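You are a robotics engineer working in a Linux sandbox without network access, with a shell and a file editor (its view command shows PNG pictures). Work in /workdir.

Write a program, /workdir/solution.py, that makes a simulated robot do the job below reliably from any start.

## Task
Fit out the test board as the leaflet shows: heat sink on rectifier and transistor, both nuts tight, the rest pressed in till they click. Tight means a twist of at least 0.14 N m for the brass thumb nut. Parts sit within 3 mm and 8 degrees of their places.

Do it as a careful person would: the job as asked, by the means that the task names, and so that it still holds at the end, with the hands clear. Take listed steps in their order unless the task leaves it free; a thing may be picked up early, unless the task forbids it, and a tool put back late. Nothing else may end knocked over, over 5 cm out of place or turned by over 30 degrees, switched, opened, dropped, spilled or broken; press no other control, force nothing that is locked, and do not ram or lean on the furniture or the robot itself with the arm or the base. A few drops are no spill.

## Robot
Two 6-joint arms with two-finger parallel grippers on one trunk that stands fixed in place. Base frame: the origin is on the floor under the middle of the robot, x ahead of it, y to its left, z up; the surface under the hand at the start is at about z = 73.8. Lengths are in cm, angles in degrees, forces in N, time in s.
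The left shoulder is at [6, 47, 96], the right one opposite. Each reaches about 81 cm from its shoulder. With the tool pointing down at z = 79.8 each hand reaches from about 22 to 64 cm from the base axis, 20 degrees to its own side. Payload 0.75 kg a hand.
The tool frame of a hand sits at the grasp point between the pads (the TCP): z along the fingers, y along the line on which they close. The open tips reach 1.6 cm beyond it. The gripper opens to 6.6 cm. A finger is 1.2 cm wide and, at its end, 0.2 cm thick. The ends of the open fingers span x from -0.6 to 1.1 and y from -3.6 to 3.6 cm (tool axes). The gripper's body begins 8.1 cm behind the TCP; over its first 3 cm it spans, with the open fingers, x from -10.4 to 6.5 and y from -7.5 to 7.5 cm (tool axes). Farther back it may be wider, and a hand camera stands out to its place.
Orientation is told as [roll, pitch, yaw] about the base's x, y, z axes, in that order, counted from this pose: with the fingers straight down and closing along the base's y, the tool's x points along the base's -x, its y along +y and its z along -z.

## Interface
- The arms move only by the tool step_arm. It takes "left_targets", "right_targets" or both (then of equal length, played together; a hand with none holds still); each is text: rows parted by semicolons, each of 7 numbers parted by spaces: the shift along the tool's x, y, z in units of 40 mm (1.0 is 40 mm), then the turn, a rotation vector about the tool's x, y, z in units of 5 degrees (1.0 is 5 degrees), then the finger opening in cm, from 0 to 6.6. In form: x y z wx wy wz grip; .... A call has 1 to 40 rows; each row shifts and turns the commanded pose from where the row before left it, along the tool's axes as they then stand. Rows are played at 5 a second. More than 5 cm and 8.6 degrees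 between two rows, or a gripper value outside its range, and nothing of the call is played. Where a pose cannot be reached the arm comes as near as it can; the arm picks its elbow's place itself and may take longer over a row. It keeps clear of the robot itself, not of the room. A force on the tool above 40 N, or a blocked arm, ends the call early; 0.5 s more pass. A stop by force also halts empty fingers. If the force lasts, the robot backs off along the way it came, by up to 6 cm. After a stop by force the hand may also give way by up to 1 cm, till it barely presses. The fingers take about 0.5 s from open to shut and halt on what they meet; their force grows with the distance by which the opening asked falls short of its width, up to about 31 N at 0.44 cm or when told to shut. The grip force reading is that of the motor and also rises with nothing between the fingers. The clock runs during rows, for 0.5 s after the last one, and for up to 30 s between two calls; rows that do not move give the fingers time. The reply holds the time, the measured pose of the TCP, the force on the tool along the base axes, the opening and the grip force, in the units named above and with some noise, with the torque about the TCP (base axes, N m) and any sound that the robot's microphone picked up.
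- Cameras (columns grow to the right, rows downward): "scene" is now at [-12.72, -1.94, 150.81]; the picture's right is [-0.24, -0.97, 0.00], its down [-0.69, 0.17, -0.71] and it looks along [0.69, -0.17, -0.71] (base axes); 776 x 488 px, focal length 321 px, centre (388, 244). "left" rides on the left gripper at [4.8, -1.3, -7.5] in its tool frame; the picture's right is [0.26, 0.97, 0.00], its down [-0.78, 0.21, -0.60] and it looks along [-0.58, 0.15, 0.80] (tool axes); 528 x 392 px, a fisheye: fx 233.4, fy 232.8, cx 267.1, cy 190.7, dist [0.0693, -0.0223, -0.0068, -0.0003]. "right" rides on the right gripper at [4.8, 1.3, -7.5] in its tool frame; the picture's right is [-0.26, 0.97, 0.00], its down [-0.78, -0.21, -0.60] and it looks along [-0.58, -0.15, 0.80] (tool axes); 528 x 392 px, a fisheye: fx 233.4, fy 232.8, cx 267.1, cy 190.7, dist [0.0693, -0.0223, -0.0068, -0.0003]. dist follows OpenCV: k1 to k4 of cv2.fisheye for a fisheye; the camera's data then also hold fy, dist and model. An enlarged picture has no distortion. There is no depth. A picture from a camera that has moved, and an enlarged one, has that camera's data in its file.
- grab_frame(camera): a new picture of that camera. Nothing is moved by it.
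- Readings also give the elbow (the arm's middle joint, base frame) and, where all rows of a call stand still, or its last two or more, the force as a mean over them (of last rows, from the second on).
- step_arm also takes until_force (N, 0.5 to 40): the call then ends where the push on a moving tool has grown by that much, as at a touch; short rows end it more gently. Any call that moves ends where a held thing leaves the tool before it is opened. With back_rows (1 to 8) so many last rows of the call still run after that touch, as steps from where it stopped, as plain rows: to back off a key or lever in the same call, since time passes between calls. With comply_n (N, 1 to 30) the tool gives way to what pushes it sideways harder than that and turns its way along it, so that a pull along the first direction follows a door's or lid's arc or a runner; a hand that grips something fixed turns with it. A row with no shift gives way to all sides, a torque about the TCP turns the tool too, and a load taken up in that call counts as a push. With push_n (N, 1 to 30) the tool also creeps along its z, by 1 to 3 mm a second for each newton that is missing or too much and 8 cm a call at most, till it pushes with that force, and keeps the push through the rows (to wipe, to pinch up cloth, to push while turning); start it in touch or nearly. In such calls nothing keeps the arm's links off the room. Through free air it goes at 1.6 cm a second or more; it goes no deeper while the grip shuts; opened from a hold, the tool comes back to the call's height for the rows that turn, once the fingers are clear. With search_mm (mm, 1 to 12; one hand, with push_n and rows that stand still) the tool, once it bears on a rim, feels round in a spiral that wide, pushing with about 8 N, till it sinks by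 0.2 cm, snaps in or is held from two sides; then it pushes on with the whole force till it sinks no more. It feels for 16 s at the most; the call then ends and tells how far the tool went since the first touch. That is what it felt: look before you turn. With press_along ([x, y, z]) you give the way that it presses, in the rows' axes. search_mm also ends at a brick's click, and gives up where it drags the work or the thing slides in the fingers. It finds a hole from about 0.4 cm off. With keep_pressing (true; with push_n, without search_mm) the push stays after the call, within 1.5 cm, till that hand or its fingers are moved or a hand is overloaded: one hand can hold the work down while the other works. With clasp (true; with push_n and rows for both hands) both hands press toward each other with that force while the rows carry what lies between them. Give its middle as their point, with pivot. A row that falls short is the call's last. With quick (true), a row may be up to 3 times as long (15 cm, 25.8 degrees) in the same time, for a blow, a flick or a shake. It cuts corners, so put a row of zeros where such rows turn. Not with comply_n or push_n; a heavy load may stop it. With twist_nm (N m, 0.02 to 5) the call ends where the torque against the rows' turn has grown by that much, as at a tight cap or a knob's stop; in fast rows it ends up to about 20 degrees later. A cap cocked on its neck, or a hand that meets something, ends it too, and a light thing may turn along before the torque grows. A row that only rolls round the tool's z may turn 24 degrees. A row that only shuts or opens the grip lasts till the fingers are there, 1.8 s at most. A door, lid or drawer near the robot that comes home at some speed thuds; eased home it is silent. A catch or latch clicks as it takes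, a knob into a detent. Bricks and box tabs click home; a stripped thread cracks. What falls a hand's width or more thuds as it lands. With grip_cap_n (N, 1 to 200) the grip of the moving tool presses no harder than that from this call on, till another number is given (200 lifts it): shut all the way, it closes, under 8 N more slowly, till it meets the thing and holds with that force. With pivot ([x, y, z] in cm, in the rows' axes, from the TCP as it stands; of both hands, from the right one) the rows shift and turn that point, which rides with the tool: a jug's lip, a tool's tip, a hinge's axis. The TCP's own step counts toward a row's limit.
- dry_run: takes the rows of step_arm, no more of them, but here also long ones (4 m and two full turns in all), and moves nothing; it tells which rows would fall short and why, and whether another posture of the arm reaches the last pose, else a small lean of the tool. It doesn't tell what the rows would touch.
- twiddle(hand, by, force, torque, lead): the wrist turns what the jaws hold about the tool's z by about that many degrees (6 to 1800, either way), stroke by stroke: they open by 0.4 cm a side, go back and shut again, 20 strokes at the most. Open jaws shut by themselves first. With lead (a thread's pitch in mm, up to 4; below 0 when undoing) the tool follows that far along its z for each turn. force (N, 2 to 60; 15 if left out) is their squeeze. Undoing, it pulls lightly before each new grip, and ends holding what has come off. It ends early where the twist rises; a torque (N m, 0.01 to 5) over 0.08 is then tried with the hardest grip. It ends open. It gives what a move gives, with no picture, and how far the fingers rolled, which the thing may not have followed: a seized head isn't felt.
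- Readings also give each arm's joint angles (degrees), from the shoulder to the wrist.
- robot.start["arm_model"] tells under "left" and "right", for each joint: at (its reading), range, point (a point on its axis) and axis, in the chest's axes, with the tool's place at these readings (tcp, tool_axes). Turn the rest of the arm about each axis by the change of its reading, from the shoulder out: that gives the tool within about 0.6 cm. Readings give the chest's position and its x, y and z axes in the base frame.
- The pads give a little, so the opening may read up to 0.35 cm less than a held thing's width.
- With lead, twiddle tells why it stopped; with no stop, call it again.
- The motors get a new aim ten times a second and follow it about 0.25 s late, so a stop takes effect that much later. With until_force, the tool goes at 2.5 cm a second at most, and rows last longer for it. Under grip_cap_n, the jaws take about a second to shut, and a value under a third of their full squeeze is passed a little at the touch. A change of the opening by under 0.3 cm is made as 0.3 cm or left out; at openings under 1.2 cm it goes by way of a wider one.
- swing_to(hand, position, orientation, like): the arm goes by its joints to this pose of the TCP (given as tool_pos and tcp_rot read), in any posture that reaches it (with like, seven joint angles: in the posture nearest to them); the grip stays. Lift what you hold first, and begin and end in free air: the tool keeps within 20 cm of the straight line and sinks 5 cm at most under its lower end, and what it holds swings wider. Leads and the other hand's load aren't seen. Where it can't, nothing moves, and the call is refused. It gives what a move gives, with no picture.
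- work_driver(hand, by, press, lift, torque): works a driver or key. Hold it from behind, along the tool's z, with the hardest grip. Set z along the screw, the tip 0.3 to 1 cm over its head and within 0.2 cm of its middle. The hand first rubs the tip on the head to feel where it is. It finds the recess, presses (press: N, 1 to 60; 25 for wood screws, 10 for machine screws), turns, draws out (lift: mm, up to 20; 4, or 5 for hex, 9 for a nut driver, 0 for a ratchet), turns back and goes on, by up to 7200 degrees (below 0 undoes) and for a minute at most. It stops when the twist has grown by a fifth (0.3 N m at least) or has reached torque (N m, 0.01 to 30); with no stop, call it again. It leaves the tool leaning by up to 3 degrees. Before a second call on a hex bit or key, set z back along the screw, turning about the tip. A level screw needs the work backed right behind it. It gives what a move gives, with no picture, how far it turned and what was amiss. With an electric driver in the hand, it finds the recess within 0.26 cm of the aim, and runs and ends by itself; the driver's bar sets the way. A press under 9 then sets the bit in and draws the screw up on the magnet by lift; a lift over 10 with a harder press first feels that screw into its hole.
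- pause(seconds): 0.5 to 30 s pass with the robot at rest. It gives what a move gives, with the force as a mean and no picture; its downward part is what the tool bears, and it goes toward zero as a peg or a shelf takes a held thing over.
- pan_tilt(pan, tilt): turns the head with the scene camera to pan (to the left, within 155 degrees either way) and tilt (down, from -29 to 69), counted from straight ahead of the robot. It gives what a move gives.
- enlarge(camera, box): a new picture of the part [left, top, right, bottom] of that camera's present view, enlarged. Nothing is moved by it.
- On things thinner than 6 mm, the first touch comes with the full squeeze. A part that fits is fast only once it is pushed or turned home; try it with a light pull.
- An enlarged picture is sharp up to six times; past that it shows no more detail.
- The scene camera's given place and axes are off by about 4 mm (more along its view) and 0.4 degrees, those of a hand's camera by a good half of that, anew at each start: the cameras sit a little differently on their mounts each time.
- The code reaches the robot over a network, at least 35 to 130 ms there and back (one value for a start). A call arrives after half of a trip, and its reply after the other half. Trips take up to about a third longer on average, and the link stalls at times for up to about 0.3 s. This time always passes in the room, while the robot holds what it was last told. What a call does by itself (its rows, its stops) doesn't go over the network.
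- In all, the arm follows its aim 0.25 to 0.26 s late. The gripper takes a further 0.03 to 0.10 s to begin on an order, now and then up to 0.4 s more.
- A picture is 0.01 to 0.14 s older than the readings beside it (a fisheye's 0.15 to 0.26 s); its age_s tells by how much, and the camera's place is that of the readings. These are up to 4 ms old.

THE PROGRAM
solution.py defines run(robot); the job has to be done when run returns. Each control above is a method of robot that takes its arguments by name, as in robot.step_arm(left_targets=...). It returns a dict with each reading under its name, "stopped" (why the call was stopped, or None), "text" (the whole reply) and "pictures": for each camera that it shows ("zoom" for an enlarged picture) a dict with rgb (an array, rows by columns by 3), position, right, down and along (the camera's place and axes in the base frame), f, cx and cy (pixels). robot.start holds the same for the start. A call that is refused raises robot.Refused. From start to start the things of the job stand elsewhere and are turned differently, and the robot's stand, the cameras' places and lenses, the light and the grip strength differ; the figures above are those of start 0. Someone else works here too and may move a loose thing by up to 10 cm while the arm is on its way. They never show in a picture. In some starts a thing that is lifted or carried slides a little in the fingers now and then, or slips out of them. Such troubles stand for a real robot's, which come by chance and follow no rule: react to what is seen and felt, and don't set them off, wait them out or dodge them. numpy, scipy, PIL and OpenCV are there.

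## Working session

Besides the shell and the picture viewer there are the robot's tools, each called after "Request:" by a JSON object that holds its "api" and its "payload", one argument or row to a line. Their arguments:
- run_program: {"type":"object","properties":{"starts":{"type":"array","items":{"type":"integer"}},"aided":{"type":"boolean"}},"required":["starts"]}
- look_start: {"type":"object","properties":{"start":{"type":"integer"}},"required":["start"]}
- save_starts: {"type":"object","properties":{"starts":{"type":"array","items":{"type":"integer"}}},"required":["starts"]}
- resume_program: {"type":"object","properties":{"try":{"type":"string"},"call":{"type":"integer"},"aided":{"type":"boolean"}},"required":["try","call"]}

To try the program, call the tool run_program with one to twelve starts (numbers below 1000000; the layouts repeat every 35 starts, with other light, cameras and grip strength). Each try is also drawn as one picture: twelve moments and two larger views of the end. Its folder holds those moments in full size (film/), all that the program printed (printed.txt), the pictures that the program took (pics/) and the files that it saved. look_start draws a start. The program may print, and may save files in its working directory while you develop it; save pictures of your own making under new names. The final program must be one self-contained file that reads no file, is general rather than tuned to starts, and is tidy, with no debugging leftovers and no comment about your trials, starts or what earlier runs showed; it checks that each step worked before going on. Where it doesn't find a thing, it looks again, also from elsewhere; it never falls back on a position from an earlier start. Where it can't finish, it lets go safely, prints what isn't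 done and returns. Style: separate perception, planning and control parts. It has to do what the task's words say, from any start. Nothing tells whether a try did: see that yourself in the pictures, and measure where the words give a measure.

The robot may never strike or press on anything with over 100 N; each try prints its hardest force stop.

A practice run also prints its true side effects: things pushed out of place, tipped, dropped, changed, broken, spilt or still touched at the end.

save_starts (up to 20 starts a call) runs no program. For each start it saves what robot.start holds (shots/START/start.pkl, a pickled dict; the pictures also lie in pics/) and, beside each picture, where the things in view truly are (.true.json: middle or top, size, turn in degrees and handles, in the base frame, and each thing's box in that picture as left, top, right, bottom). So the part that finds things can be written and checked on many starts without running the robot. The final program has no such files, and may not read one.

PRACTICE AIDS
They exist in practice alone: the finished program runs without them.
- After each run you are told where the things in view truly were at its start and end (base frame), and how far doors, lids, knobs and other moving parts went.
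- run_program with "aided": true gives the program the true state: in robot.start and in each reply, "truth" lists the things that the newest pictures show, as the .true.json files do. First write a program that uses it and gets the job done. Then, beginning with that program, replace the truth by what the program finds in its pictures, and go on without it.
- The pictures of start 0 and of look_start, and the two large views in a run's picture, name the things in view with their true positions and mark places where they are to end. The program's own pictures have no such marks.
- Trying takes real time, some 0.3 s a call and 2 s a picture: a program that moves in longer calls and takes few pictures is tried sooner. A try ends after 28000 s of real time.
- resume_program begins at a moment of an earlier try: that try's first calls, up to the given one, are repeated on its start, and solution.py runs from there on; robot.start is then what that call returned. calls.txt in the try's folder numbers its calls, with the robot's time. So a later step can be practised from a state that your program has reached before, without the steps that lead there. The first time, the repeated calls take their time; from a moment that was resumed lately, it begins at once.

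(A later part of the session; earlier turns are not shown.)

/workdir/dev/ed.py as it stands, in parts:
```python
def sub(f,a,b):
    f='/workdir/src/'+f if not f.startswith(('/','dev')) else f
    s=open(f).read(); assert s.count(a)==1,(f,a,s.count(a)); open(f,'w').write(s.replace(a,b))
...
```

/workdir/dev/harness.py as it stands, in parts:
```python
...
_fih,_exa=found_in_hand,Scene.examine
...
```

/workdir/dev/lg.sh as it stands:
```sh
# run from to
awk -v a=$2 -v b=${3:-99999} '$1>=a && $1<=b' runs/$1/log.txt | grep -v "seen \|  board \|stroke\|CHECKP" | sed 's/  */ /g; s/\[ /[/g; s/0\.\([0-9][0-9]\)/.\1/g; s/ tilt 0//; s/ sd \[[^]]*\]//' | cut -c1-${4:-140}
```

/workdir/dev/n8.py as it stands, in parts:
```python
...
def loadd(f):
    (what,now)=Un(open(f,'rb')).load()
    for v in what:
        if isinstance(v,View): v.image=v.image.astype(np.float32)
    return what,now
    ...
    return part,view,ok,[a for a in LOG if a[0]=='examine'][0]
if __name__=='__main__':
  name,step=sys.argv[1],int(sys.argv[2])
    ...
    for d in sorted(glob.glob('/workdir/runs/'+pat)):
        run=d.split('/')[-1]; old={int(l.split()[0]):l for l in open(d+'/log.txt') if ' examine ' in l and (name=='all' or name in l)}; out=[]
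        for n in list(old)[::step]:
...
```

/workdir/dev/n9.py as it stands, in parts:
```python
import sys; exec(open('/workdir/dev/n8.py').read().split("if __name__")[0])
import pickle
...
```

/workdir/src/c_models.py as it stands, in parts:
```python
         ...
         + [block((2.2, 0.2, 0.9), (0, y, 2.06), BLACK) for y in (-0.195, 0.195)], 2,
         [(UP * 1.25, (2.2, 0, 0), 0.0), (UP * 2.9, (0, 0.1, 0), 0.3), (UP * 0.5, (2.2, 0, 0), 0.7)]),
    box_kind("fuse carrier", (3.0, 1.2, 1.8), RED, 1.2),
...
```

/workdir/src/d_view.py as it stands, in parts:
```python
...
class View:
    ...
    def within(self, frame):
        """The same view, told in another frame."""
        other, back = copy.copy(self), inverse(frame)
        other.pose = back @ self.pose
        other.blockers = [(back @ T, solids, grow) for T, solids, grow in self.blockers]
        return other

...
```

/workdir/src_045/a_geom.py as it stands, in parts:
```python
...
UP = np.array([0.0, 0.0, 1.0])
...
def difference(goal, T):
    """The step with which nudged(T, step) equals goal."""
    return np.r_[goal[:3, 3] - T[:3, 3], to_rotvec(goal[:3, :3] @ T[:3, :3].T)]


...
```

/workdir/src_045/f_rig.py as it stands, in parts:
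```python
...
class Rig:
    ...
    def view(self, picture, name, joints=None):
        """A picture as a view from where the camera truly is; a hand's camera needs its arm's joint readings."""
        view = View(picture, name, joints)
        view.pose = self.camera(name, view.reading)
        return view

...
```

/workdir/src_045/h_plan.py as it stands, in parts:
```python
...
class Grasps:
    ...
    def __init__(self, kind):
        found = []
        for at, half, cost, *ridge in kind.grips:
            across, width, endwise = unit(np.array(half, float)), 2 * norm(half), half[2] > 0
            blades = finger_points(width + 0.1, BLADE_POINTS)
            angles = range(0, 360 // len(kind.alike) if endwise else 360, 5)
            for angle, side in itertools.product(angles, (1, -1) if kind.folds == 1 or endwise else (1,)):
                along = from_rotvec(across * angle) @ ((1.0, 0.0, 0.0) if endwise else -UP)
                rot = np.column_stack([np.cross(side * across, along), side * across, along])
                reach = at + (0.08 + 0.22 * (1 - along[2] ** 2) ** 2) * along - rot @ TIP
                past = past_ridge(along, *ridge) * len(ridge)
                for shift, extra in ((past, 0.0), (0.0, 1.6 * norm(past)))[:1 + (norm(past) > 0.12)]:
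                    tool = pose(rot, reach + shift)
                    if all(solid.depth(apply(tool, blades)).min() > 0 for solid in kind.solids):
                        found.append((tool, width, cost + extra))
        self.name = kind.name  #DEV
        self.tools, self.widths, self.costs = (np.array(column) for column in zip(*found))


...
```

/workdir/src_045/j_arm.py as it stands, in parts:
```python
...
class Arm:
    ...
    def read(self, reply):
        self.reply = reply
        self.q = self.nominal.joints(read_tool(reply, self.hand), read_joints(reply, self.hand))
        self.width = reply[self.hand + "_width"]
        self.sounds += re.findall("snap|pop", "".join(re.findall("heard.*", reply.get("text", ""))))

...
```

View /workdir/pics/leaf.png

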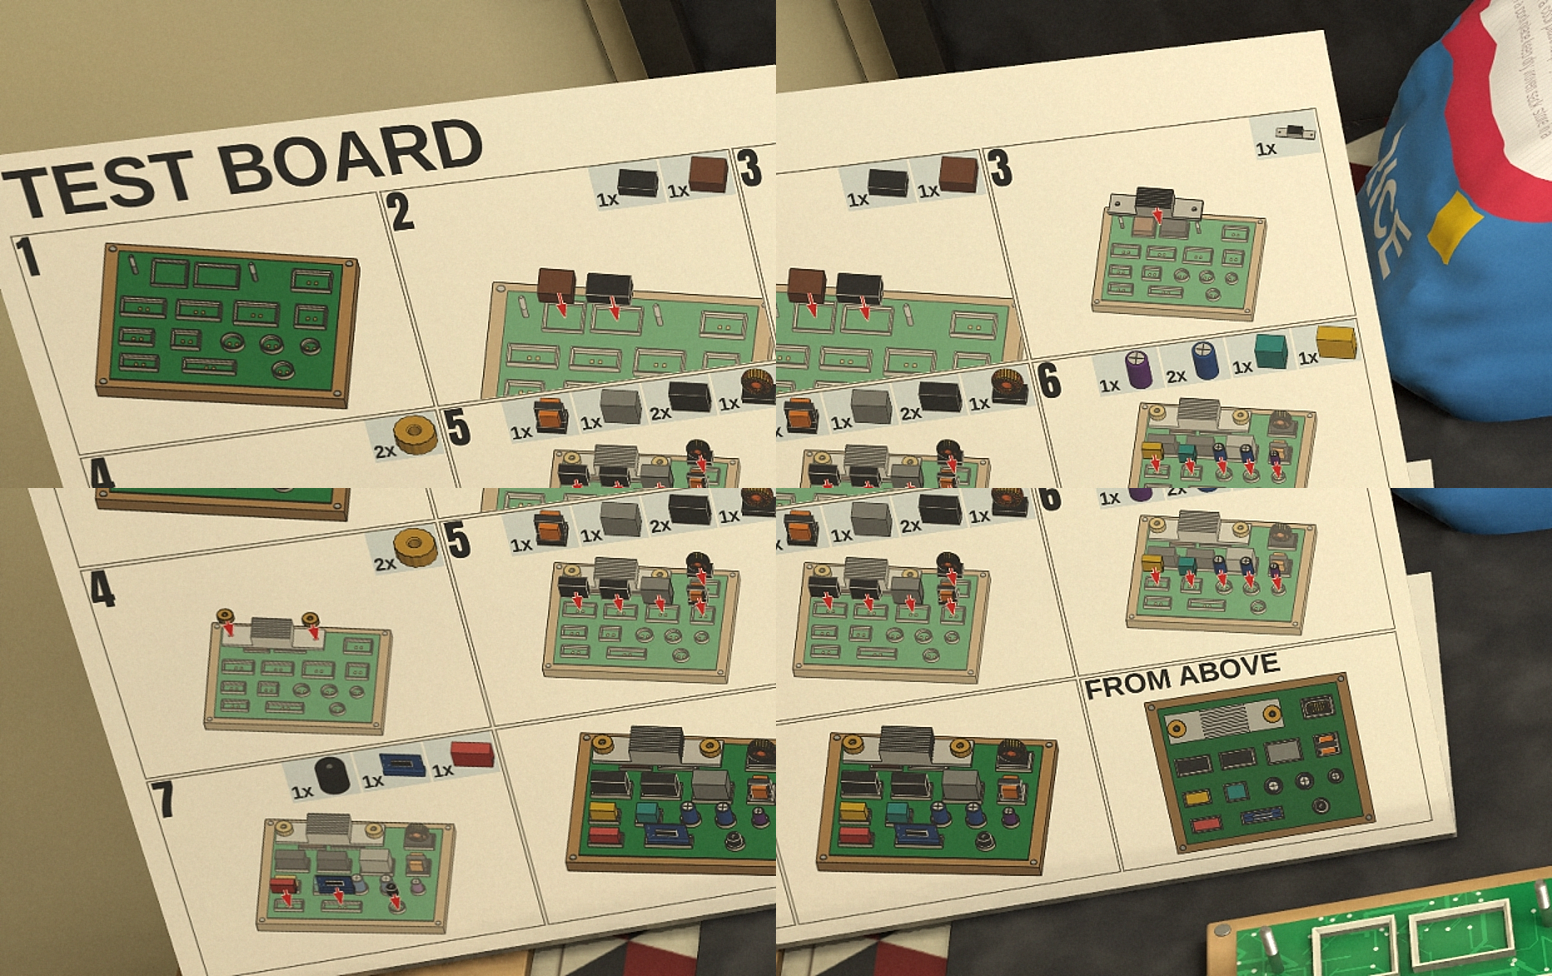

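```bash
cd /workdir && python3 - <<'E'
exec(open('/workdir/dev/ed.py').read())
sub('c_models.py','(UP * 2.9, (0, 0.1, 0), 0.3)','(UP * 2.1, (0, 0.295, 0), 0.6)')
sub('h_plan.py','(1, -1) if kind.folds == 1 or endwise else (1,)','(1, -1) if endwise else (1,)')
E
cat dev/harness.py
```

```text
# ---- development harness
import pickle,os,sys,time,io
np.set_printoptions(suppress=True,linewidth=200,precision=2,floatmode='fixed')
NAMES={'bridge rectifier':'rectifier','power transistor':'transistor','long heat sink':'heat sink','choke coil':'choke','black box capacitor':'black capacitor','grey box capacitor':'grey capacitor','small transformer':'transformer','yellow box capacitor':'yellow capacitor','plug-in relay':'relay','blue can capacitor':'blue can','purple can capacitor':'purple can','fuse carrier':'fuse carrier','control card':'control card','round buzzer':'buzzer','brass thumb nut':'nut'}
class G: tap=None; job=None; log=None; loud=False; shows=0; stop=None; cpu=time.process_time()
class Tap:
    def __init__(s,robot): s._r=robot; s.start=robot.start; s.Refused=robot.Refused; s.n=0; s.now=robot.start.get('truth') or []; s.clock=0; s.last=robot.start
    def __getattr__(s,name):
        if name.startswith('__'): raise AttributeError(name)
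        def call(**kw):
            r=getattr(s._r,name)(**kw); s.n+=1; s.now=r.get('truth') or []
            if 'left_tool_pos' in r:
                s.last=r; s.clock=r['clock']
                ex=[l for l in r['text'].split('\n') if l and not l.startswith(('left_','right_','clock','chest','head','left joints','right joints','stops so far','stopped in'))]
                if ex or r['stopped']: note('  <%s>'%name,r['stopped'] or '',' '.join(ex)[:400])
            return r
        return call
def overlay(view,kind,T):
    im=np.clip(view.image,0,255).astype(np.uint8).copy()
    i,p,a,o=kind.shape.seen_from(apply(inverse(T),view.eye)); w=apply(T,p); w=w[view.shows(w)] if len(w) else w
    for u,v in view.project(w): cv2.circle(im,(int(u*16),int(v*16)),14,(255,0,255),-1,cv2.LINE_AA,4)
    return im
def note(*a,quiet=0,show=None):
    if G.log is None: G.log=open('log.txt','a')
    n=G.tap.n if G.tap else 0
    line='%d '%n+' '.join(str(x) for x in a if x is not None)
    if show:
        os.makedirs('ov',exist_ok=True); G.shows+=1
        cv2.imwrite('ov/%04d_%d.jpg'%(n,G.shows),overlay(*show)[...,::-1])
    G.log.write(line+'\n'); G.log.flush()
    if G.loud and not quiet: print(line)
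def truth(part,place=None):
    if not G.tap: return None
    l=[x for x in G.tap.now if NAMES.get(x['name'])==part.kind.name]
    if not l: return None
    x=min(l,key=lambda x:norm(np.subtract(x['centre'],part.centre))); c=np.array(x['centre'])
    B=G.job.rig.board[:3,3]; B=np.array([round((B[0]-3.3)/5)*5+3.3,round((B[1]-.2)/5)*5+.2,75.56])
    p=min((p for p in PLACES if p.kind is part.kind),key=lambda p:norm(B+[p.at[1],-p.at[0],0]-c))
    return 'true %s yaw %.0f tilt %.0f'%(c-B-[p.at[1],-p.at[0],p.at[2]+part.kind.middle[2]],x['yaw'],x['tilt'])
class Pk(pickle.Pickler):
    def persistent_id(s,o):
        if isinstance(o,Kind): return ('k',o.name)
        if isinstance(o,Place): return ('p',PLACES.index(o))
        if isinstance(o,Tap): return ('r',0)
        if isinstance(o,type) and globals().get(o.__name__) is o and o.__module__==Job.__module__: return ('c',o.__name__)
    def reducer_override(s,o):
        if type(o).__module__==Job.__module__ and not isinstance(o,type) and hasattr(o,'__dict__') and not callable(o):
            d=dict(o.__dict__)
            if isinstance(o,View): d['image']=np.clip(o.image+0.5,0,255).astype(np.uint8)
            if isinstance(o,Planner): d['known_grasps']={}
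            if isinstance(o,Job): d.pop('troubles',0)
            return (object.__new__,(type(o),),d)
        return NotImplemented
class Un(pickle.Unpickler):
    def persistent_load(s,i): return {'k':lambda:KINDS[i[1]],'p':lambda:PLACES[i[1]],'r':lambda:G.tap,'c':lambda:globals()[i[1]]}[i[0]]()
def checkpoint(job,extra=None):
    Pk(open('cp%d.pkl'%G.tap.n,'wb')).dump((job,G.tap.n,extra)); note('CHECKPOINT clock %.0f cpu %.0f'%(G.tap.clock,time.process_time()-G.cpu),[p.kind.name[:5] for p in job.scene.parts if p.place][-2:])
def load(f):
    job,n,extra=Un(open(f,'rb')).load()
    if G.tap: G.tap.n=n
    for v in [v for p in job.scene.parts for v in p.views]+list(job.scene.lenses.values()): v.image=v.image.astype(np.float32)
    G.job=job; G.extra=extra; return job
def begin(robot,state=None):
    G.tap=Tap(robot)
    if isinstance(state,(list,tuple)): state=[s for s in state if s.split('/')[0].split('_')[1]==os.getcwd().split('_')[-1]][0]
    G.job=load('/workdir/runs/'+state) if state else Job(G.tap)
    upgrade(G.job)
    if state and 'left_tool_pos' in robot.start and max(np.abs(G.job.arms[h].q-read_joints(robot.start,h)).max() for h in HANDS)>1: print('REPLAY DIFFERS'); raise Enough
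    return G.job
def upgrade(job):
    if not hasattr(job.scene,'greys'): job.scene.greys={n:np.zeros((0,3)) for n in job.scene.lenses}
    if G.tap: job.troubles=(Mishap,G.tap.Refused,ValueError)
    for o,k,v in [(job,'prepared',True),(job,'checked',False),(job.planner,'failures',{}),(job.worker,'clicked',set()),(job.worker,'jammed',set())]+[(p,'support',0.0) for p in job.scene.parts]+[(a,'calls',50) for a in job.arms.values()]:
        if not hasattr(o,k): setattr(o,k,v)
    for o,k,v in [(p,'leaning',False) for p in job.scene.parts]+[(a,k,v) for a in job.arms.values() for k,v in (('sounds',[]),('astray',False),('play_of_joints',Arm.PLAY.copy()))]:
        if not hasattr(o,k): setattr(o,k,v)
View.cast=np.ones(3)
class Enough(Exception): pass
def on_progress(job):
    checkpoint(job)
    if G.stop and G.stop(job): raise Enough
def on_mishap(job):
    import traceback; e=sys.exc_info()[1]; note('MISHAP',e,[f.name for f in traceback.extract_tb(e.__traceback__)][1:]); checkpoint(job)
    G.mishaps=getattr(G,'mishaps',0)+1
    if G.mishaps>getattr(G,'max_mishaps',99): raise Enough
def zoom(job,hand,part):
    o='left' if hand=='right' else 'right'
    job.scene.look(o,job.arms[o].tool[:3,3]-UP*30,2); job.scene.look('scene',part.centre,5); job.scene.look(hand,part.centre,4)
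_play,_aims=Arm.play,Arm.aims
def _aims2(s,path,loads=None):
    G.path=np.array(path),loads; return _aims(s,path,loads)
def _play2(s,aims,openings=None,**o):
    q0=s.q.copy(); path=getattr(G,'path',None); G.path=None; bias=np.array(s.bias)
    try: _play(s,aims,openings,**o)
    finally:
        with open('arm.pkl','ab') as f: pickle.dump(dict(n=G.tap.n,by=sys._getframe(1).f_code.co_name,hand=s.hand,q0=q0,path=path,cmd=s.nominal.posture(np.array(aims)),q=s.q.copy(),bias=bias,F=s.reply[s.hand+'_ft_force'],M=s.reply[s.hand+'_moment'],w=s.nominal.weight(s.q),tag=getattr(G,'tag',None)),f)
Arm.play,Arm.aims=_play2,_aims2
def armlog(run):
    out=[]
    with open('/workdir/runs/%s/arm.pkl'%run,'rb') as f:
        while f.peek(1): out.append(pickle.load(f))
    return out

def dump(tag,*what):
    if not G.tap: return
    os.makedirs('dump',exist_ok=True); Pk(open('dump/%s%04d.pkl'%(tag,G.tap.n),'wb')).dump((what,G.tap.now))
_fih,_exa=found_in_hand,Scene.examine
def found_in_hand(view,kind,grip):
    h=G.tap and G.job.worker.hold
    if h: dump('hand',view,kind,grip,h.arm.tool)
    return _fih(view,kind,grip)
def _examine(s,part,view):
    dump('exam',part,view,[(p.kind,p.pose,p.place) for p in s.others(part)],s.rig.board); return _exa(s,part,view)
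Scene.examine=_examine
def start_no(): return int(os.getcwd().split('start')[-1])
```

```bash
cd /workdir && cat > dev/n11.py <<'E'
import sys; exec(open('/workdir/dev/n8.py').read().split("if __name__")[0])
name=sys.argv[1]
for pat in sys.argv[2:]:
  for d in sorted(glob.glob('/workdir/runs/'+pat)):
    old={int(l.split()[0]):l for l in open(d+'/log.txt') if ' in hand ' in l}; out=[]
    for n in old:
        (view,kind,grip,tool),now=loadd(d+'/dump/hand%04d.pkl'%n)
        if name not in kind.name: continue
        f=_fih(view.within(tool) if False else view,kind,grip); c=difference(f.pose,grip); v=old[n].replace('[',' ').replace(']',' ').split()
        out.append('%d:%.0f/%s>%.0f/%.0f'%(n,float(v[7]),v[10][2:],c[4],f.support*100))
    print(d[-3:],' '.join(out),flush=True)
E
OMP_NUM_THREADS=1 python3 dev/n11.py control '045_*'
```

```text
392 988:-1/76>-0/95 1003:-1/74>-1/89 1005:12/81>-1/92 1020:-0/80>-0/84 1022:-0/74>-0/76 1037:-0/71>-14/87 1039:0/75>0/76 1056:-0/75>-0/76 1059:-0/70>-14/90 1082:4/77>0/93 1084:-0/77>-4/93
398 924:-0/93>0/96 939:-2/73>1/94 941:6/76>1/93 953:4/87>-5/95
399 820:0/87>-0/96 833:-0/88>-1/93 835:0/89>-0/95
400 1302:1/96>0/97 1317:-1/84>-0/96 1319:-1/86>-0/97
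404 855:-0/89>0/92 873:4/98>0/95 888:-1/75>-1/92 890:-1/82>-1/93
421 1105:0/81>0/96 1107:1/71>-0/96 1118:-2/86>-1/96
422 1327:0/77>1/95 1343:-0/83>1/96 1345:-0/84>0/96 1355:-0/85>0/96
426 979:0/92>-1/94 992:-0/96>-0/91 1007:1/75>1/92 1009:-1/70>1/93
428 1174:0/86>1/96 1176:-0/87>1/96
429 1443:-0/94>0/95 1460:-0/88>0/80 1462:-0/77>1/96 1473:-0/78>-2/93 1483:-6/90>1/96 1519:-2/77>-1/95 1536:-0/72>1/80 1538:5/86>1/82
435 1418:0/93>0/97 1434:-1/88>0/95 1436:-1/95>-0/97
436 808:-0/94>-3/97 824:0/79>-0/97 826:0/79>-0/96
```

```bash
cd /workdir && bash dev/lg.sh 045_start429 1470 1512 150; echo; bash dev/lg.sh 045_start398 712 723 150
```

```text
1470 peck [-.12 .00] -> [-.06 -.02] drop -.04 [.10 -.29 .40] true [-.40 .00 .64] yaw -90 tilt 1
1471 peck [-.08 .12] -> [-.03 .08] drop -.05 [-.28 -.43 .20] true [-.40 .10 .64] yaw -90 tilt 1
1473 in hand [-.01 .00 -.00 -.01 -.16 .01] sup .78 len 21.4
1474 on board control card [.01 .11 -.02 1.88 -.08 -.16] sup .84 len 22.4 true [-.40 -.10 1.64] yaw -90 tilt 1
1475 rim [.00 -.45] -> [.13 -.36] z -.14 true [-.40 -.90 .64] yaw -90
1476 peck [.00 .00] -> [.11 -.08] drop .00 [-.12 -.33 -.09] true [-.40 -.20 .64] yaw -90
1477 peck [-.04 .00] -> [.12 -.08] drop -.01 [-.34 -.57 -.15] true [-.40 -.10 .64] yaw -90
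1478 peck [-.04 .00] -> [.09 -.05] drop .00 [-.31 -.49 -.03] true [-.40 -.10 .64] yaw -90 tilt 1
1479 peck [-.08 .00] -> [.03 -.00] drop .01 [-.25 -.39 .14] true [-.40 -.10 .64] yaw -90 tilt 1
1480 peck [-.08 .00] -> [.03 -.06] drop .01 [-.35 -.59 -.01] true [-.50 -.10 .64] yaw -90
1481 peck [-.08 .04] -> [-.05 .00] drop .03 [-.31 -.46 -.05] true [-.50 .00 .64] yaw -90 tilt 1
1483 in hand [-.45 .00 -.12 -.02 -5.54 .03] sup .90 len 17.5
1484 on board control card [.11 -.02 -.13 .18 .13 -.06] sup .91 len 18.4 true [-.20 -.40 1.14] yaw -90 tilt 1
1485 rim [.00 -.45] -> [.01 -.18] z -.17 true [-.10 -.60 .64] yaw -90 tilt 7
1486 peck [-.04 .00] -> [.10 -.11] drop .15 [-.32 -.42 .33] true [.00 .00 .44] yaw -90 tilt 6
1487 on [.11 -.10] drop .18 true [.00 .00 .44] yaw -90 tilt 6
1488 peck [-.04 .00] -> [-.05 -.04] drop .38 [-.33 -.13 .21] true [-.20 .00 .24] yaw -90 tilt 6
1489 sink 9.0 [.07 -.08 -.04 .21 -.12 -.08] [] true [-.10 -.10 .04] yaw -90 tilt 6
1490 sink 15.0 [.05 -.07 -.01 -.33 -.01 .12] [] true [-.10 .00 .04] yaw -90 tilt 6
1491 sink 21.0 [.05 -.06 -.04 -.05 -.15 -.17] [] true [-.20 .00 .04] yaw -90 tilt 6
1492 sink 27.0 [.05 -.06 -.03 -.34 -.11 .01] [] true [-.20 .00 .04] yaw -90 tilt 6
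1499 in place? control card 0 [.66 .53 .56 .57 .42] [.88 .74 .69 .81 .58] [.01 -.21 .06 -4.46 -.02 .48] true [.00 .00 .14] yaw -90
1506 survey: missing []
1508 examine control card merit .45 sup .92 sure 9.0 [-.05 -.11 .08] back .00 
1508 flat .92 tilt 1.0 False true [.00 .00 .14] yaw -90
1508 plan control card left stage cost 3.2 w 4.4 lean 15 15 room 11 9
1512 examine control card merit .46 sup .81 sure 9.0 [-.21 -.01 -.05] back .74 
1512 flat .80.6 False true [.00 .00 .14] yaw -90 tilt 0

712 <step_arm> heard: snap
712 sink 21.0 [.04 -.02 .03 -.16 -.03 .17] ['snap'] true [.00 .00 .04] yaw 90 tilt 1
717 examine black capacitor merit .76 sup .98 sure 1.0 [.06 -.02 .03] back .00 .28
717 flat .98 tilt 1.5 False true [-6.30 6.30 -2.26] yaw 37 tilt 90
717 plan black capacitor left stage cost 5.3 w 3.6 lean 25 25 room 8 14
720 examine black capacitor merit .71 sup .98 sure 0.0 [-.03 -.04 .00] back .98 
720 flat .98 tilt 1.7 False true [-6.30 6.30 -2.26] yaw 37 tilt 90
722 arrive [.08 -.10 .65] [-.36 -.15 -.29]
722 MISHAP the fingers didn't get down around the black capacitor ['advance', 'bring', 'pick']
```

```bash
cd /workdir && bash dev/lg.sh 045_start400 112 149 140; echo; bash dev/lg.sh 045_start422 60 98 140
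```

```text
112 arrive [.03 .03 .02] [.07 -.03 .13]
113 width 8.0 6.27 6.08 7.2
114 width 200.0 6.22 6.08 27.2
116 in hand [-.06 .05 .18 -.43 -1.03 .45] sup .75 len 136.5
118 in hand [-.02 .00 .04 -.30 -.72 .30] sup .72 len 134.5
119 on board heat sink [.04 .10 -.04 .63 -.20 -.42] sup .74 len 153.0 true [-.30 .10 1.79] yaw -90 tilt 1
120 rim [.26 .37] -> [.17 -.03] z -.11 true [.20 .30 1.39] yaw -89
121 peck [.04 .00] -> [.08 -.14] drop -.02 [-.18 -.23 .21] true [-.10 -.20 1.39] yaw -89
122 peck [-.04 .04] -> [.13 .15] drop .02 [-.34 -.48 .36] true [-.10 .10 1.39] yaw -89
123 peck [-.08 .04] -> [-.20 -.11] drop -.04 [-.28 -.06 .23] true [-.40 -.10 1.39] yaw -89
124 peck [-.04 .04] -> [.10 .21] drop -.02 [-.33 -.40 .43] true [-.10 .20 1.39] yaw -89
125 peck [-.04 .04] -> [-.10 -.04] drop -.02 [-.26 -.39 .20] true [-.30 -.10 1.39] yaw -89
126 peck [.12 -.04] -> [.33 .25] drop -.02 [-.30 -.25 .54] true [.10 .20 1.39] yaw -89
128 in hand [-.05 .09 .15 -.04 -1.56 .69] sup .75 len 136.9
129 on board heat sink [.04 .12 -.07 .36 .06 -.38] sup .78 len 154.0 true [-.30 .20 1.89] yaw -89 tilt 1
130 rim [.26 .37] -> [.18 .01] z -.12 true [.20 .40 1.39] yaw -89 tilt 1
131 peck [.04 .00] -> [.02 -.06] drop .00 [-.27 -.10 .17] true [-.20 -.10 1.39] yaw -89 tilt 1
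132 peck [-.08 .04] -> [-.02 -.01] drop -.01 [-.28 -.11 .17] true [-.30 .00 1.39] yaw -89 tilt 1
133 peck [.20 -.08] -> [.27 .02] drop .06 [-.30 -.03 .40] true [.00 .00 1.39] yaw -89 tilt 1
134 peck [-.16 .08] -> [-.16 .03] drop -.09 [-.30 -.31 .28] true [-.40 .00 1.49] yaw -89
135 peck [.20 -.12] -> [.38 .02] drop -.06 [-.41 -.37 .51] true [.10 .00 1.49] yaw -89
136 peck [.20 -.12] -> [.09 -.19] drop -.01 [-.13 .07 .17] true [-.20 -.20 1.39] yaw -89 tilt 1
138 in hand [-.02 -.00 .03 -.30 -1.05 .28] sup .73 len 136.0
139 on board heat sink [.03 .12 -.05 .66 -.43 -.97] sup .79 len 153.1 true [-.10 .20 2.19] yaw -89 tilt 1
140 rim [.25 .37] -> [.18 .10] z -.02 true [.20 .50 1.49] yaw -88 tilt 1
141 peck [.00 .00] -> [-.13 -.15] drop .01 [-.18 -.08 .15] true [-.30 -.10 1.49] yaw -89 tilt 1
142 peck [.00 .00] -> [.17 .11] drop -.16 [-.27 -.50 .39] true [.00 .10 1.59] yaw -88
143 peck [-.04 .04] -> [-.26 -.15] drop .09 [-.30 .00 .19] true [-.40 -.20 1.39] yaw -89 tilt 1
144 on [-.05 .06] drop .20 true [-.20 .10 1.29] yaw -89 tilt 1
145 peck [.12 -.08] -> [.03 -.17] drop -.01 [-.30 -.17 .30] true [-.10 -.20 1.49] yaw -88 tilt 1
146 peck [.16 -.08] -> [-.07 -.08] drop .09 [-.26 .21 .28] true [-.20 -.10 1.39] yaw -88 tilt 1
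147 on [.07 .02] drop .18 true [-.10 .00 1.29] yaw -88 tilt 1
148 peck [-.20 .08] -> [-.30 .03] drop .04 [-.23 -.19 .41] true [-.40 .00 1.49] yaw -88 tilt 1
148 MISHAP the heat sink didn't go into its place ['advance', 'bring', 'lay', 'set_in', 'feel_way_in']

60 examine transistor merit .74 sup .98 sure 0.6 [-.05 .10 -.03] back .98 
60 flat .98.8 False true [-22.80 9.00 -1.76] yaw 104 tilt 0
63 arrive [-.08 .05 -.13] [.28 -.08 -.14]
64 width 8.0 4.25 4.24 6.8
65 width 200.0 4.19 4.24 29.5
67 in hand [-.16 -.00 -.04 -.02 -.04 .03] sup .91 len 13.5
67 would collide or not reach
69 in hand [-.14 .02 -.09 .04 -.11 -.01] sup .91 len 13.7
70 on board transistor [-.02 .01 -.00 .02 -.05 -.19] sup .90 len 13.7 true [-.20 .20 .94] yaw 90
71 rim [.25 .38] -> [.05 -.12] z .07 true [.20 .30 .44] yaw 90 tilt 1
72 peck [-.08 .04] -> [-.06 .03] drop .03 [-.32 -.38 -.05] true [-.10 .10 .34] yaw 90 tilt 1
73 peck [.12 -.04] -> [.07 -.08] drop .05 [-.45 -.34 -.11] true [.00 .00 .34] yaw 90 tilt 1
74 peck [-.24 .08] -> [-.17 .03] drop -.02 [-.46 -.34 -.02] true [-.20 .10 .44] yaw 90 tilt 1
75 peck [-.28 .16] -> [-.08 .20] drop -.03 [-.38 -.61 .13] true [-.10 .20 .44] yaw 90 tilt 1
76 peck [.20 -.04] -> [.22 .01] drop .06 [-.16 -.29 -.20] true [.10 .10 .34] yaw 90 tilt 1
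77 peck [-.32 .12] -> [-.27 .13] drop -.03 [-.40 -.47 -.30] true [-.30 .20 .44] yaw 90 tilt 1
79 in hand [-.06 .04 -.03 .09 .34 -.29] sup .90 len 13.8
80 on board transistor [-.02 -.03 .01 -.41 -.19 -.10] sup .92 len 13.6 true [-.30 .20 .54] yaw 90 tilt 1
81 rim [.24 .38] -> [.18 .06] z -.10 true [.40 .40 .44] yaw 89 tilt 1
82 peck [.00 .00] -> [.03 .04] drop .07 [-.43 -.40 .03] true [.00 .00 .34] yaw 90 tilt 1
83 peck [.16 -.08] -> [.22 -.09] drop .02 [-.39 -.50 -.02] true [.20 -.20 .34] yaw 89 tilt 1
84 peck [-.16 .04] -> [-.01 .09] drop .07 [-.36 -.27 .05] true [.00 .00 .34] yaw 90 tilt 1
85 peck [-.16 .04] -> [-.01 .10] drop .06 [-.33 -.56 .15] true [.00 .00 .34] yaw 90 tilt 1
86 peck [-.20 .04] -> [-.24 -.01] drop .00 [-.50 -.41 -.04] true [-.30 -.10 .44] yaw 89 tilt 1
87 peck [.04 -.12] -> [.06 -.20] drop .02 [-.46 -.54 -.06] true [.00 -.20 .44] yaw 89 tilt 1
89 in hand [-.03 -.02 -.06 -.01 .14 .04] sup .90 len 14.0
90 on board transistor [-.01 -.09 .02 -.26 .21 -.05] sup .90 len 13.9 true [.30 .10 1.14] yaw 89 tilt 1
91 rim [.25 .38] -> [.23 .14] z -.06 true [.60 .50 .44] yaw 81 tilt 1
92 peck [.00 .00] -> [-.12 -.20] drop -.01 [-.56 -.23 -.15] true [.00 -.20 .44] yaw 81 tilt 1
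93 peck [.00 .00] -> [.04 .20] drop -.02 [-.14 -.62 -.31] true [.20 .20 .44] yaw 81 tilt 1
94 peck [.04 -.04] -> [.06 -.03] drop .04 [-.10 -.22 .12] true [.20 .00 .34] yaw 81 tilt 1
95 peck [-.16 .04] -> [-.23 -.00] drop -.01 [-.24 -.39 -.32] true [-.10 .00 .44] yaw 81 tilt 1
96 peck [.20 -.08] -> [.30 .05] drop -.00 [-.18 -.28 -.16] true [.40 .10 .44] yaw 81 tilt 1
97 peck [-.08 .04] -> [.02 .13] drop -.02 [-.14 -.64 -.19] true [.10 .10 .44] yaw 81 tilt 1
97 MISHAP the transistor didn't go into its place ['advance', 'bring', 'lay', 'set_in', 'feel_way_in']
```

```bash
cd /workdir && cat src/a_geom.py src/b_shape.py; sed -n 1,150p src/d_view.py
```

```text
"""Fits out the test board: finds the parts, plans grasps and regrasps, and builds it step by step.

Lengths are in cm and angles in degrees unless a name says otherwise; poses are 4x4 matrices.
"""
import contextlib
import copy
import itertools
import math
import re

import cv2
import numpy as np
from scipy.spatial import ConvexHull
from scipy.spatial.transform import Rotation

# =============================================================================================
# Geometry
# =============================================================================================

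UP = np.array([0.0, 0.0, 1.0])


def turn(axis, angle):
    """Rotation matrix about 'x', 'y' or 'z'."""
    c, s = math.cos(math.radians(angle)), math.sin(math.radians(angle))
    if axis == "x":
        return np.array([[1, 0, 0], [0, c, -s], [0, s, c]])
    if axis == "y":
        return np.array([[c, 0, s], [0, 1, 0], [-s, 0, c]])
    return np.array([[c, -s, 0], [s, c, 0], [0, 0, 1]])


def pose(rot=None, at=(0.0, 0.0, 0.0)):
    out = np.eye(4)
    if rot is not None:
        out[:3, :3] = rot
    out[:3, 3] = at
    return out


def inverse(T):
    return pose(T[:3, :3].T, -T[:3, :3].T @ T[:3, 3])


def apply(T, points):
    return np.asarray(points, float) @ T[:3, :3].T + T[:3, 3]


def apply_each(poses, points):
    """The same points under each of many poses."""
    return points @ poses[..., :3, :3].swapaxes(-1, -2) + poses[..., None, :3, 3]


def shifted(T, by):
    return pose(T[:3, :3], T[:3, 3] + by)


def from_rotvec(vec):
    return Rotation.from_rotvec(vec, degrees=True).as_matrix()


def to_rotvec(rot):
    return Rotation.from_matrix(rot).as_rotvec(degrees=True)


def nudged(T, step):
    """T shifted by step[:3] and turned about its own origin by step[3:], both in outer axes."""
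    return pose(from_rotvec(step[3:]) @ T[:3, :3], T[:3, 3] + step[:3])


def difference(goal, T):
    """The step with which nudged(T, step) equals goal."""
    return np.r_[goal[:3, 3] - T[:3, 3], to_rotvec(goal[:3, :3] @ T[:3, :3].T)]


def norm(v):
    return float(np.linalg.norm(v))


def unit(v):
    v = np.asarray(v, float)
    return v / np.maximum(np.linalg.norm(v, axis=-1, keepdims=True), 1e-9)


def angle_between(a, b):
    return math.degrees(math.acos(np.clip(unit(a) @ unit(b), -1, 1)))


def wrapped(angle):
    return (angle + 180.0) % 360.0 - 180.0



def turned(T, point, axis, angles):
    """Copies of a pose turned about a line through a point."""
    return [pose(None, point) @ pose(from_rotvec(axis * angle)) @ shifted(T, -point) for angle in angles]

# =============================================================================================
# Models: convex solids and shapes made of them
# =============================================================================================

RIDGE, HOLLOW, GRADED = 0, 1, 2


class Solid:
    """A convex body, given by its corners. Edges between nearly level faces count as smooth."""

    def __init__(self, corners, colour=None, radius=0.0):
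        self.corners = np.asarray(corners, float)
        self.colour, self.radius = colour, radius
        self.hull = ConvexHull(self.corners)
        _, first = np.unique(np.round(self.hull.equations, 4) + 0.0, axis=0, return_index=True)
        self.planes = self.hull.equations[np.sort(first)]
        self.middle = self.corners.mean(0)
        self.reach = float(np.linalg.norm(self.corners - self.middle, axis=1).max())

    def edges(self):
        """Ends and face normals of each edge."""
        hull, found = self.hull, []
        for i, neighbours in enumerate(hull.neighbors):
            for k, j in enumerate(neighbours):
                n1, n2 = hull.equations[i, :3], hull.equations[j, :3]
                if j > i and n1 @ n2 < 0.9999:
                    a, b = self.corners[np.delete(hull.simplices[i], k)]
                    found.append((a, b, n1, n2))
        return found

    def depth(self, points):
        """Distance of points outside the solid (a lower bound); negative inside."""
        return (points @ self.planes[:, :3].T + self.planes[:, 3]).max(-1)

    def hides(self, points, eye, shrink=0.01):
        """Which points the solid hides from the eye."""
        rays = eye - points
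        along = np.clip(((self.middle - points) * rays).sum(1) / (rays * rays).sum(1), 0, 1)
        near = np.flatnonzero(np.linalg.norm(points + rays * along[:, None] - self.middle, axis=1) < self.reach)
        hidden = np.zeros(len(points), bool)
        if len(near):
            out = points[near] @ self.planes[:, :3].T + self.planes[:, 3] + shrink
            rate = rays[near] @ self.planes[:, :3].T
            cross = -out / np.where(np.abs(rate) < 1e-9, 1e-9, rate)
            enter = np.where(rate <= -1e-9, cross, 0.0).max(1)
            leave = np.where(rate > -1e-9, cross, 1.0).min(1)
            hidden[near] = np.maximum(enter, 0.0) < np.minimum(leave, 1.0)
        return hidden


def block(size, at=(0, 0, 0), colour=None, radius=0.0):
    signs = np.array(list(itertools.product((-0.5, 0.5), repeat=3)))
    return Solid(signs * size + at, colour, radius)


def circle(diameter, count=32):
    angles = (np.arange(count) + 0.5) * 2 * np.pi / count
    return np.c_[np.cos(angles), np.sin(angles), np.zeros(count)] * diameter / 2


def drum(diameter, height, at=(0, 0, 0), colour=None, axis="z", radius=0.0):
    ring = circle(diameter)
    corners = np.vstack([ring - UP * height / 2, ring + UP * height / 2])
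    return Solid((corners if axis == "z" else corners[:, [0, 2, 1]]) + at, colour, radius)


class Shape:
    """Solids that move together, with points spread along their edges for matching with pictures.

    Further lines may be given, each by its ends, its two face normals and its kind: RIDGE or
    HOLLOW, plus GRADED if its first face is always the redder or lighter side in a picture.
    """

    def __init__(self, solids, lines=(), spacing=0.12):
        self.solids = list(solids)
        edges = [(*edge, RIDGE, solid.radius) for solid in self.solids for edge in solid.edges()]
        columns = []
        for a, b, n1, n2, kind, radius in edges + [(*line, 0.0) for line in lines]:
            a, b = np.asarray(a, float), np.asarray(b, float)
            length, tangent = norm(b - a), unit(b - a)
            trim = min(radius, length / 4) if length > 0.5 else 0.0
            count = max(1, round((length - 2 * trim) / spacing))
            smooth = np.dot(n1, n2) > 0.95
            radius = 0.0 if smooth else radius
            inset = radius * (np.add(n1, n2)) / (1 + np.dot(n1, n2))
            for share in (np.arange(count) + 0.5) / count:
                columns.append(np.r_[a + tangent * (trim + share * (length - 2 * trim)) - inset, tangent, n1, n2,
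                                     radius, smooth, kind, length / count])
        table = np.array(columns)
        for solid in self.solids:
            table = table[solid.depth(table[:, :3]) > -0.012 - 1.01 * table[:, 12]]
        self.points, self.tangents, self.first, self.second = (table[:, i:i + 3] for i in (0, 3, 6, 9))
        self.radii, self.lengths = table[:, 12], table[:, 15]
        kinds = table[:, 14].astype(int)
        self.smooth, self.hollow, self.graded = table[:, 13] > 0, kinds & HOLLOW > 0, kinds & GRADED > 0

    def seen_from(self, eye):
        """Index, place, outward direction and outline flag of the edge points that an eye sees."""
        rays = unit(eye - self.points)
        one, two = (self.first * rays).sum(1), (self.second * rays).sum(1)
        outline = ((one > 0) != (two > 0)) & ~self.hollow
        crease = (np.minimum(one, two) > 0.12) & ~self.smooth
        index = np.flatnonzero(outline | crease)
        outline = outline[index]
        middle = unit(self.first[index] + self.second[index])
        across = unit(np.cross(self.tangents[index], rays[index]))
        away = np.where(outline[:, None] & ~self.graded[index, None], middle, self.second[index] - self.first[index])
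        away[self.hollow[index]] *= -1
        across *= np.where((across * away).sum(1) < 0, -1.0, 1.0)[:, None]
        points = self.points[index] + np.where(outline[:, None], across, middle) * self.radii[index, None]
        keep = np.ones(len(index), bool)
        for solid in self.solids if len(self.solids) > 1 else ():
            keep[keep] = ~solid.hides(points[keep], eye, 0.015 + 0.6 * solid.radius)
        return index[keep], points[keep], across[keep], outline[keep]


# =============================================================================================
# Perception: pictures, and fitting a shape's edges to them
# =============================================================================================

def sample(image, pixels):
    """Interpolated colours at an array of (column, row) places."""
    flat = np.asarray(pixels, np.float32).reshape(-1, 2)
    count = len(flat)
    flat = np.vstack([flat, np.zeros((-count % 256 + 256 * (count == 0), 2), np.float32)]).reshape(-1, 256, 2)
    values = cv2.remap(image, flat, None, cv2.INTER_LINEAR, borderMode=cv2.BORDER_REPLICATE)
    return values.reshape(-1, *image.shape[2:])[:count].reshape(*np.shape(pixels)[:-1], *image.shape[2:])


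def camera_pose(picture):
    left, _, right = np.linalg.svd(np.column_stack([picture[k] for k in ("right", "down", "along")]))
    return pose(left @ right, picture["position"])


class View:
    """A picture with its lens and the camera's pose, and the bodies known to stand in its way.

    reading is what the robot told of that pose: joint angles for a hand, the pose itself for the head.
    """

    def __init__(self, picture, camera="scene", reading=None):
        self.image = cv2.GaussianBlur(picture["rgb"].astype(np.float32), (0, 0), 0.7)
        self.pose = camera_pose(picture)
        self.camera, self.reading = camera, self.pose if reading is None else reading
        self.focal = np.array([picture["f"], picture.get("fy", picture["f"])], float)
        self.centre = np.array([picture["cx"], picture["cy"]], float) - 0.5
        self.bend = np.array(picture["dist"], float) if picture.get("model") == "fisheye" else None
        self.size = np.array(self.image.shape[1::-1])
        self.blockers, self.cast = [], np.ones(3)

    def balanced(self, tones):
        """Tones without the camera's colour cast; what is clipped stays so."""
        return np.stack([np.interp(tones[..., i], (0, 200, 255), (0, min(200 / cast, 250), 255))
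                         for i, cast in enumerate(self.cast)], -1).astype(np.float32)

    @property
    def eye(self):
        return self.pose[:3, 3]

    def within(self, frame):
        """The same view, told in another frame."""
        other, back = copy.copy(self), inverse(frame)
        other.pose = back @ self.pose
        other.blockers = [(back @ T, solids, grow) for T, solids, grow in self.blockers]
        return other

    def behind(self, bodies, point, radius):
        """The same view with those of some more bodies in its way that may hide a ball around a point.

        Each body is given by its pose, its solids and a margin.
        """
        other, ray = copy.copy(self), unit(point - self.eye)
        other.blockers, distance = list(self.blockers), norm(point - self.eye)
        for T, solids, grow in bodies:
            offsets = apply(T, [solid.middle for solid in solids]) - self.eye
            along = np.clip(offsets @ ray, 0, distance)
            gaps = np.linalg.norm(offsets - along[:, None] * ray, axis=1) - radius * along / distance
            near = [solid for solid, gap in zip(solids, gaps) if gap < solid.reach + grow]
            other.blockers += [(T, near, grow)] if near else []
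        return other

    def project(self, points):
        local = (np.asarray(points, float) - self.eye) @ self.pose[:3, :3]
        if self.bend is None:
            return self.centre + self.focal * local[..., :2] / np.maximum(local[..., 2:], 1e-3)
        off = np.maximum(np.linalg.norm(local[..., :2], axis=-1, keepdims=True), 1e-9)
        angle = np.minimum(np.arctan2(off, local[..., 2:]), 1.45)
        angle = angle * np.polyval(np.r_[self.bend[::-1], 1.0], angle ** 2)
        return self.centre + self.focal * local[..., :2] / off * angle

    def shows(self, points, border=3):
        """Which points fall inside the picture with no known body in front."""
        points = np.atleast_2d(points)
        pixels = self.project(points)
        inside = ((pixels > border) & (pixels < self.size - 1 - border)).all(1)
        inside &= unit(points - self.eye) @ self.pose[:3, 2] > (0.2 if self.bend is None else 0.6)
        inside[inside] = self.unblocked(points[inside])
        return inside

    def unblocked(self, points):
        free = np.ones(len(points), bool)
        for T, solids, grow in self.blockers:
            back = inverse(T)
            local, eye = apply(back, points), apply(back, self.eye)
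            for solid in solids:
                free[free] = ~solid.hides(local[free], eye, -grow)
        return free


class EdgeSearch:
    """Colour steps found across the edges that a shape, at a given pose, would show in a view."""

    def __init__(self, view, shape, T, reach):
        index, points, across, outline = shape.seen_from(apply(inverse(T), view.eye))
        world = apply(T, points)
        keep = view.shows(world) if len(world) else np.zeros(0, bool)
        self.view, self.index, self.points, self.outline = view, index[keep], points[keep], outline[keep]
        world, across = world[keep], across[keep] @ T[:3, :3].T
        self.pixels = view.project(world)
        along = (view.project(world + 0.01 * shape.tangents[self.index] @ T[:3, :3].T) - self.pixels) / 0.01
        outward = (view.project(world + 0.01 * across) - self.pixels) / 0.01
        self.normals = unit(along)[:, ::-1] * [1, -1]
        self.scale = (self.normals * outward).sum(1)
        self.normals *= np.where(self.scale < 0, -1.0, 1.0)[:, None]
        self.scale = np.maximum(np.abs(self.scale), 1.0)
        self.lengths = shape.lengths[self.index] * np.linalg.norm(along, axis=1) / self.scale
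        self.blur = shape.radii[self.index] * np.where(self.outline, 0.25, 0.6)
        self.stride = np.maximum(0.7, self.scale * reach / 18)
        self.offsets = np.arange(-21, 22) * self.stride[:, None]
        line = self.pixels[:, None] + self.offsets[..., None] * self.normals[:, None]
        side = unit(along)[:, None] * np.clip(0.04 * self.scale, 0.8, 3.0)[:, None, None]
        self.colours = sum(sample(view.image, line + k * side) for k in (-1, 0, 1)) / 3
        tones = np.log(self.colours + 25.0)
        steps = np.zeros_like(tones)
        steps[:, 2:-2] = (tones[:, :-4] + 2 * tones[:, 1:-3] - 2 * tones[:, 3:-1] - tones[:, 4:]) / 3
        self.strength = np.linalg.norm(steps, axis=2)
        graded = shape.graded[self.index]
        drop = np.zeros_like(self.strength)
        drop[:, 1:-1] = (self.colours[:, :-2, 0] - self.colours[:, 2:, 0]) / 160
        self.strength[graded] = np.maximum(drop[graded], 0)

    def crosswise(self):
        """For each point how much its edge runs across the main direction of all edges, from 0 to 1."""
        doubled = (self.normals @ (1, 1j)) ** 2
        return np.sin(np.angle(doubled * np.conj(self.lengths @ doubled)) / 2) ** 2

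    def nearest(self, reach):
        """For each point the offset (pixels) of the likeliest step, and how clear it is (0 to 1)."""
        s = self.strength
        peak = np.zeros_like(s, bool)
        peak[:, 3:-3] = (s[:, 3:-3] >= s[:, 2:-4]) & (s[:, 3:-3] > s[:, 4:-2])
        width = np.maximum(self.scale * reach * 0.6, 1.0)[:, None]
        merit = peak * s / (s + 0.15) * np.exp(-0.5 * (self.offsets / width) ** 2)
        rows, best = np.arange(len(s)), np.clip(merit.argmax(1), 1, s.shape[1] - 2)
        a, b, c = s[rows, best - 1], s[rows, best], s[rows, best + 1]
        fraction = np.clip(0.5 * (a - c) / np.minimum(a - 2 * b + c, -1e-6), -0.5, 0.5)
        clear = (merit[rows, best] > 0) * b ** 2 / (b ** 2 + 0.06 ** 2)
        return self.offsets[rows, best] + fraction * self.stride, clear


class Fit:
    """A pose fitted to pictures.

    support is the share of the visible edge length that was found, cross_support that across the edges' main direction.
    """
```

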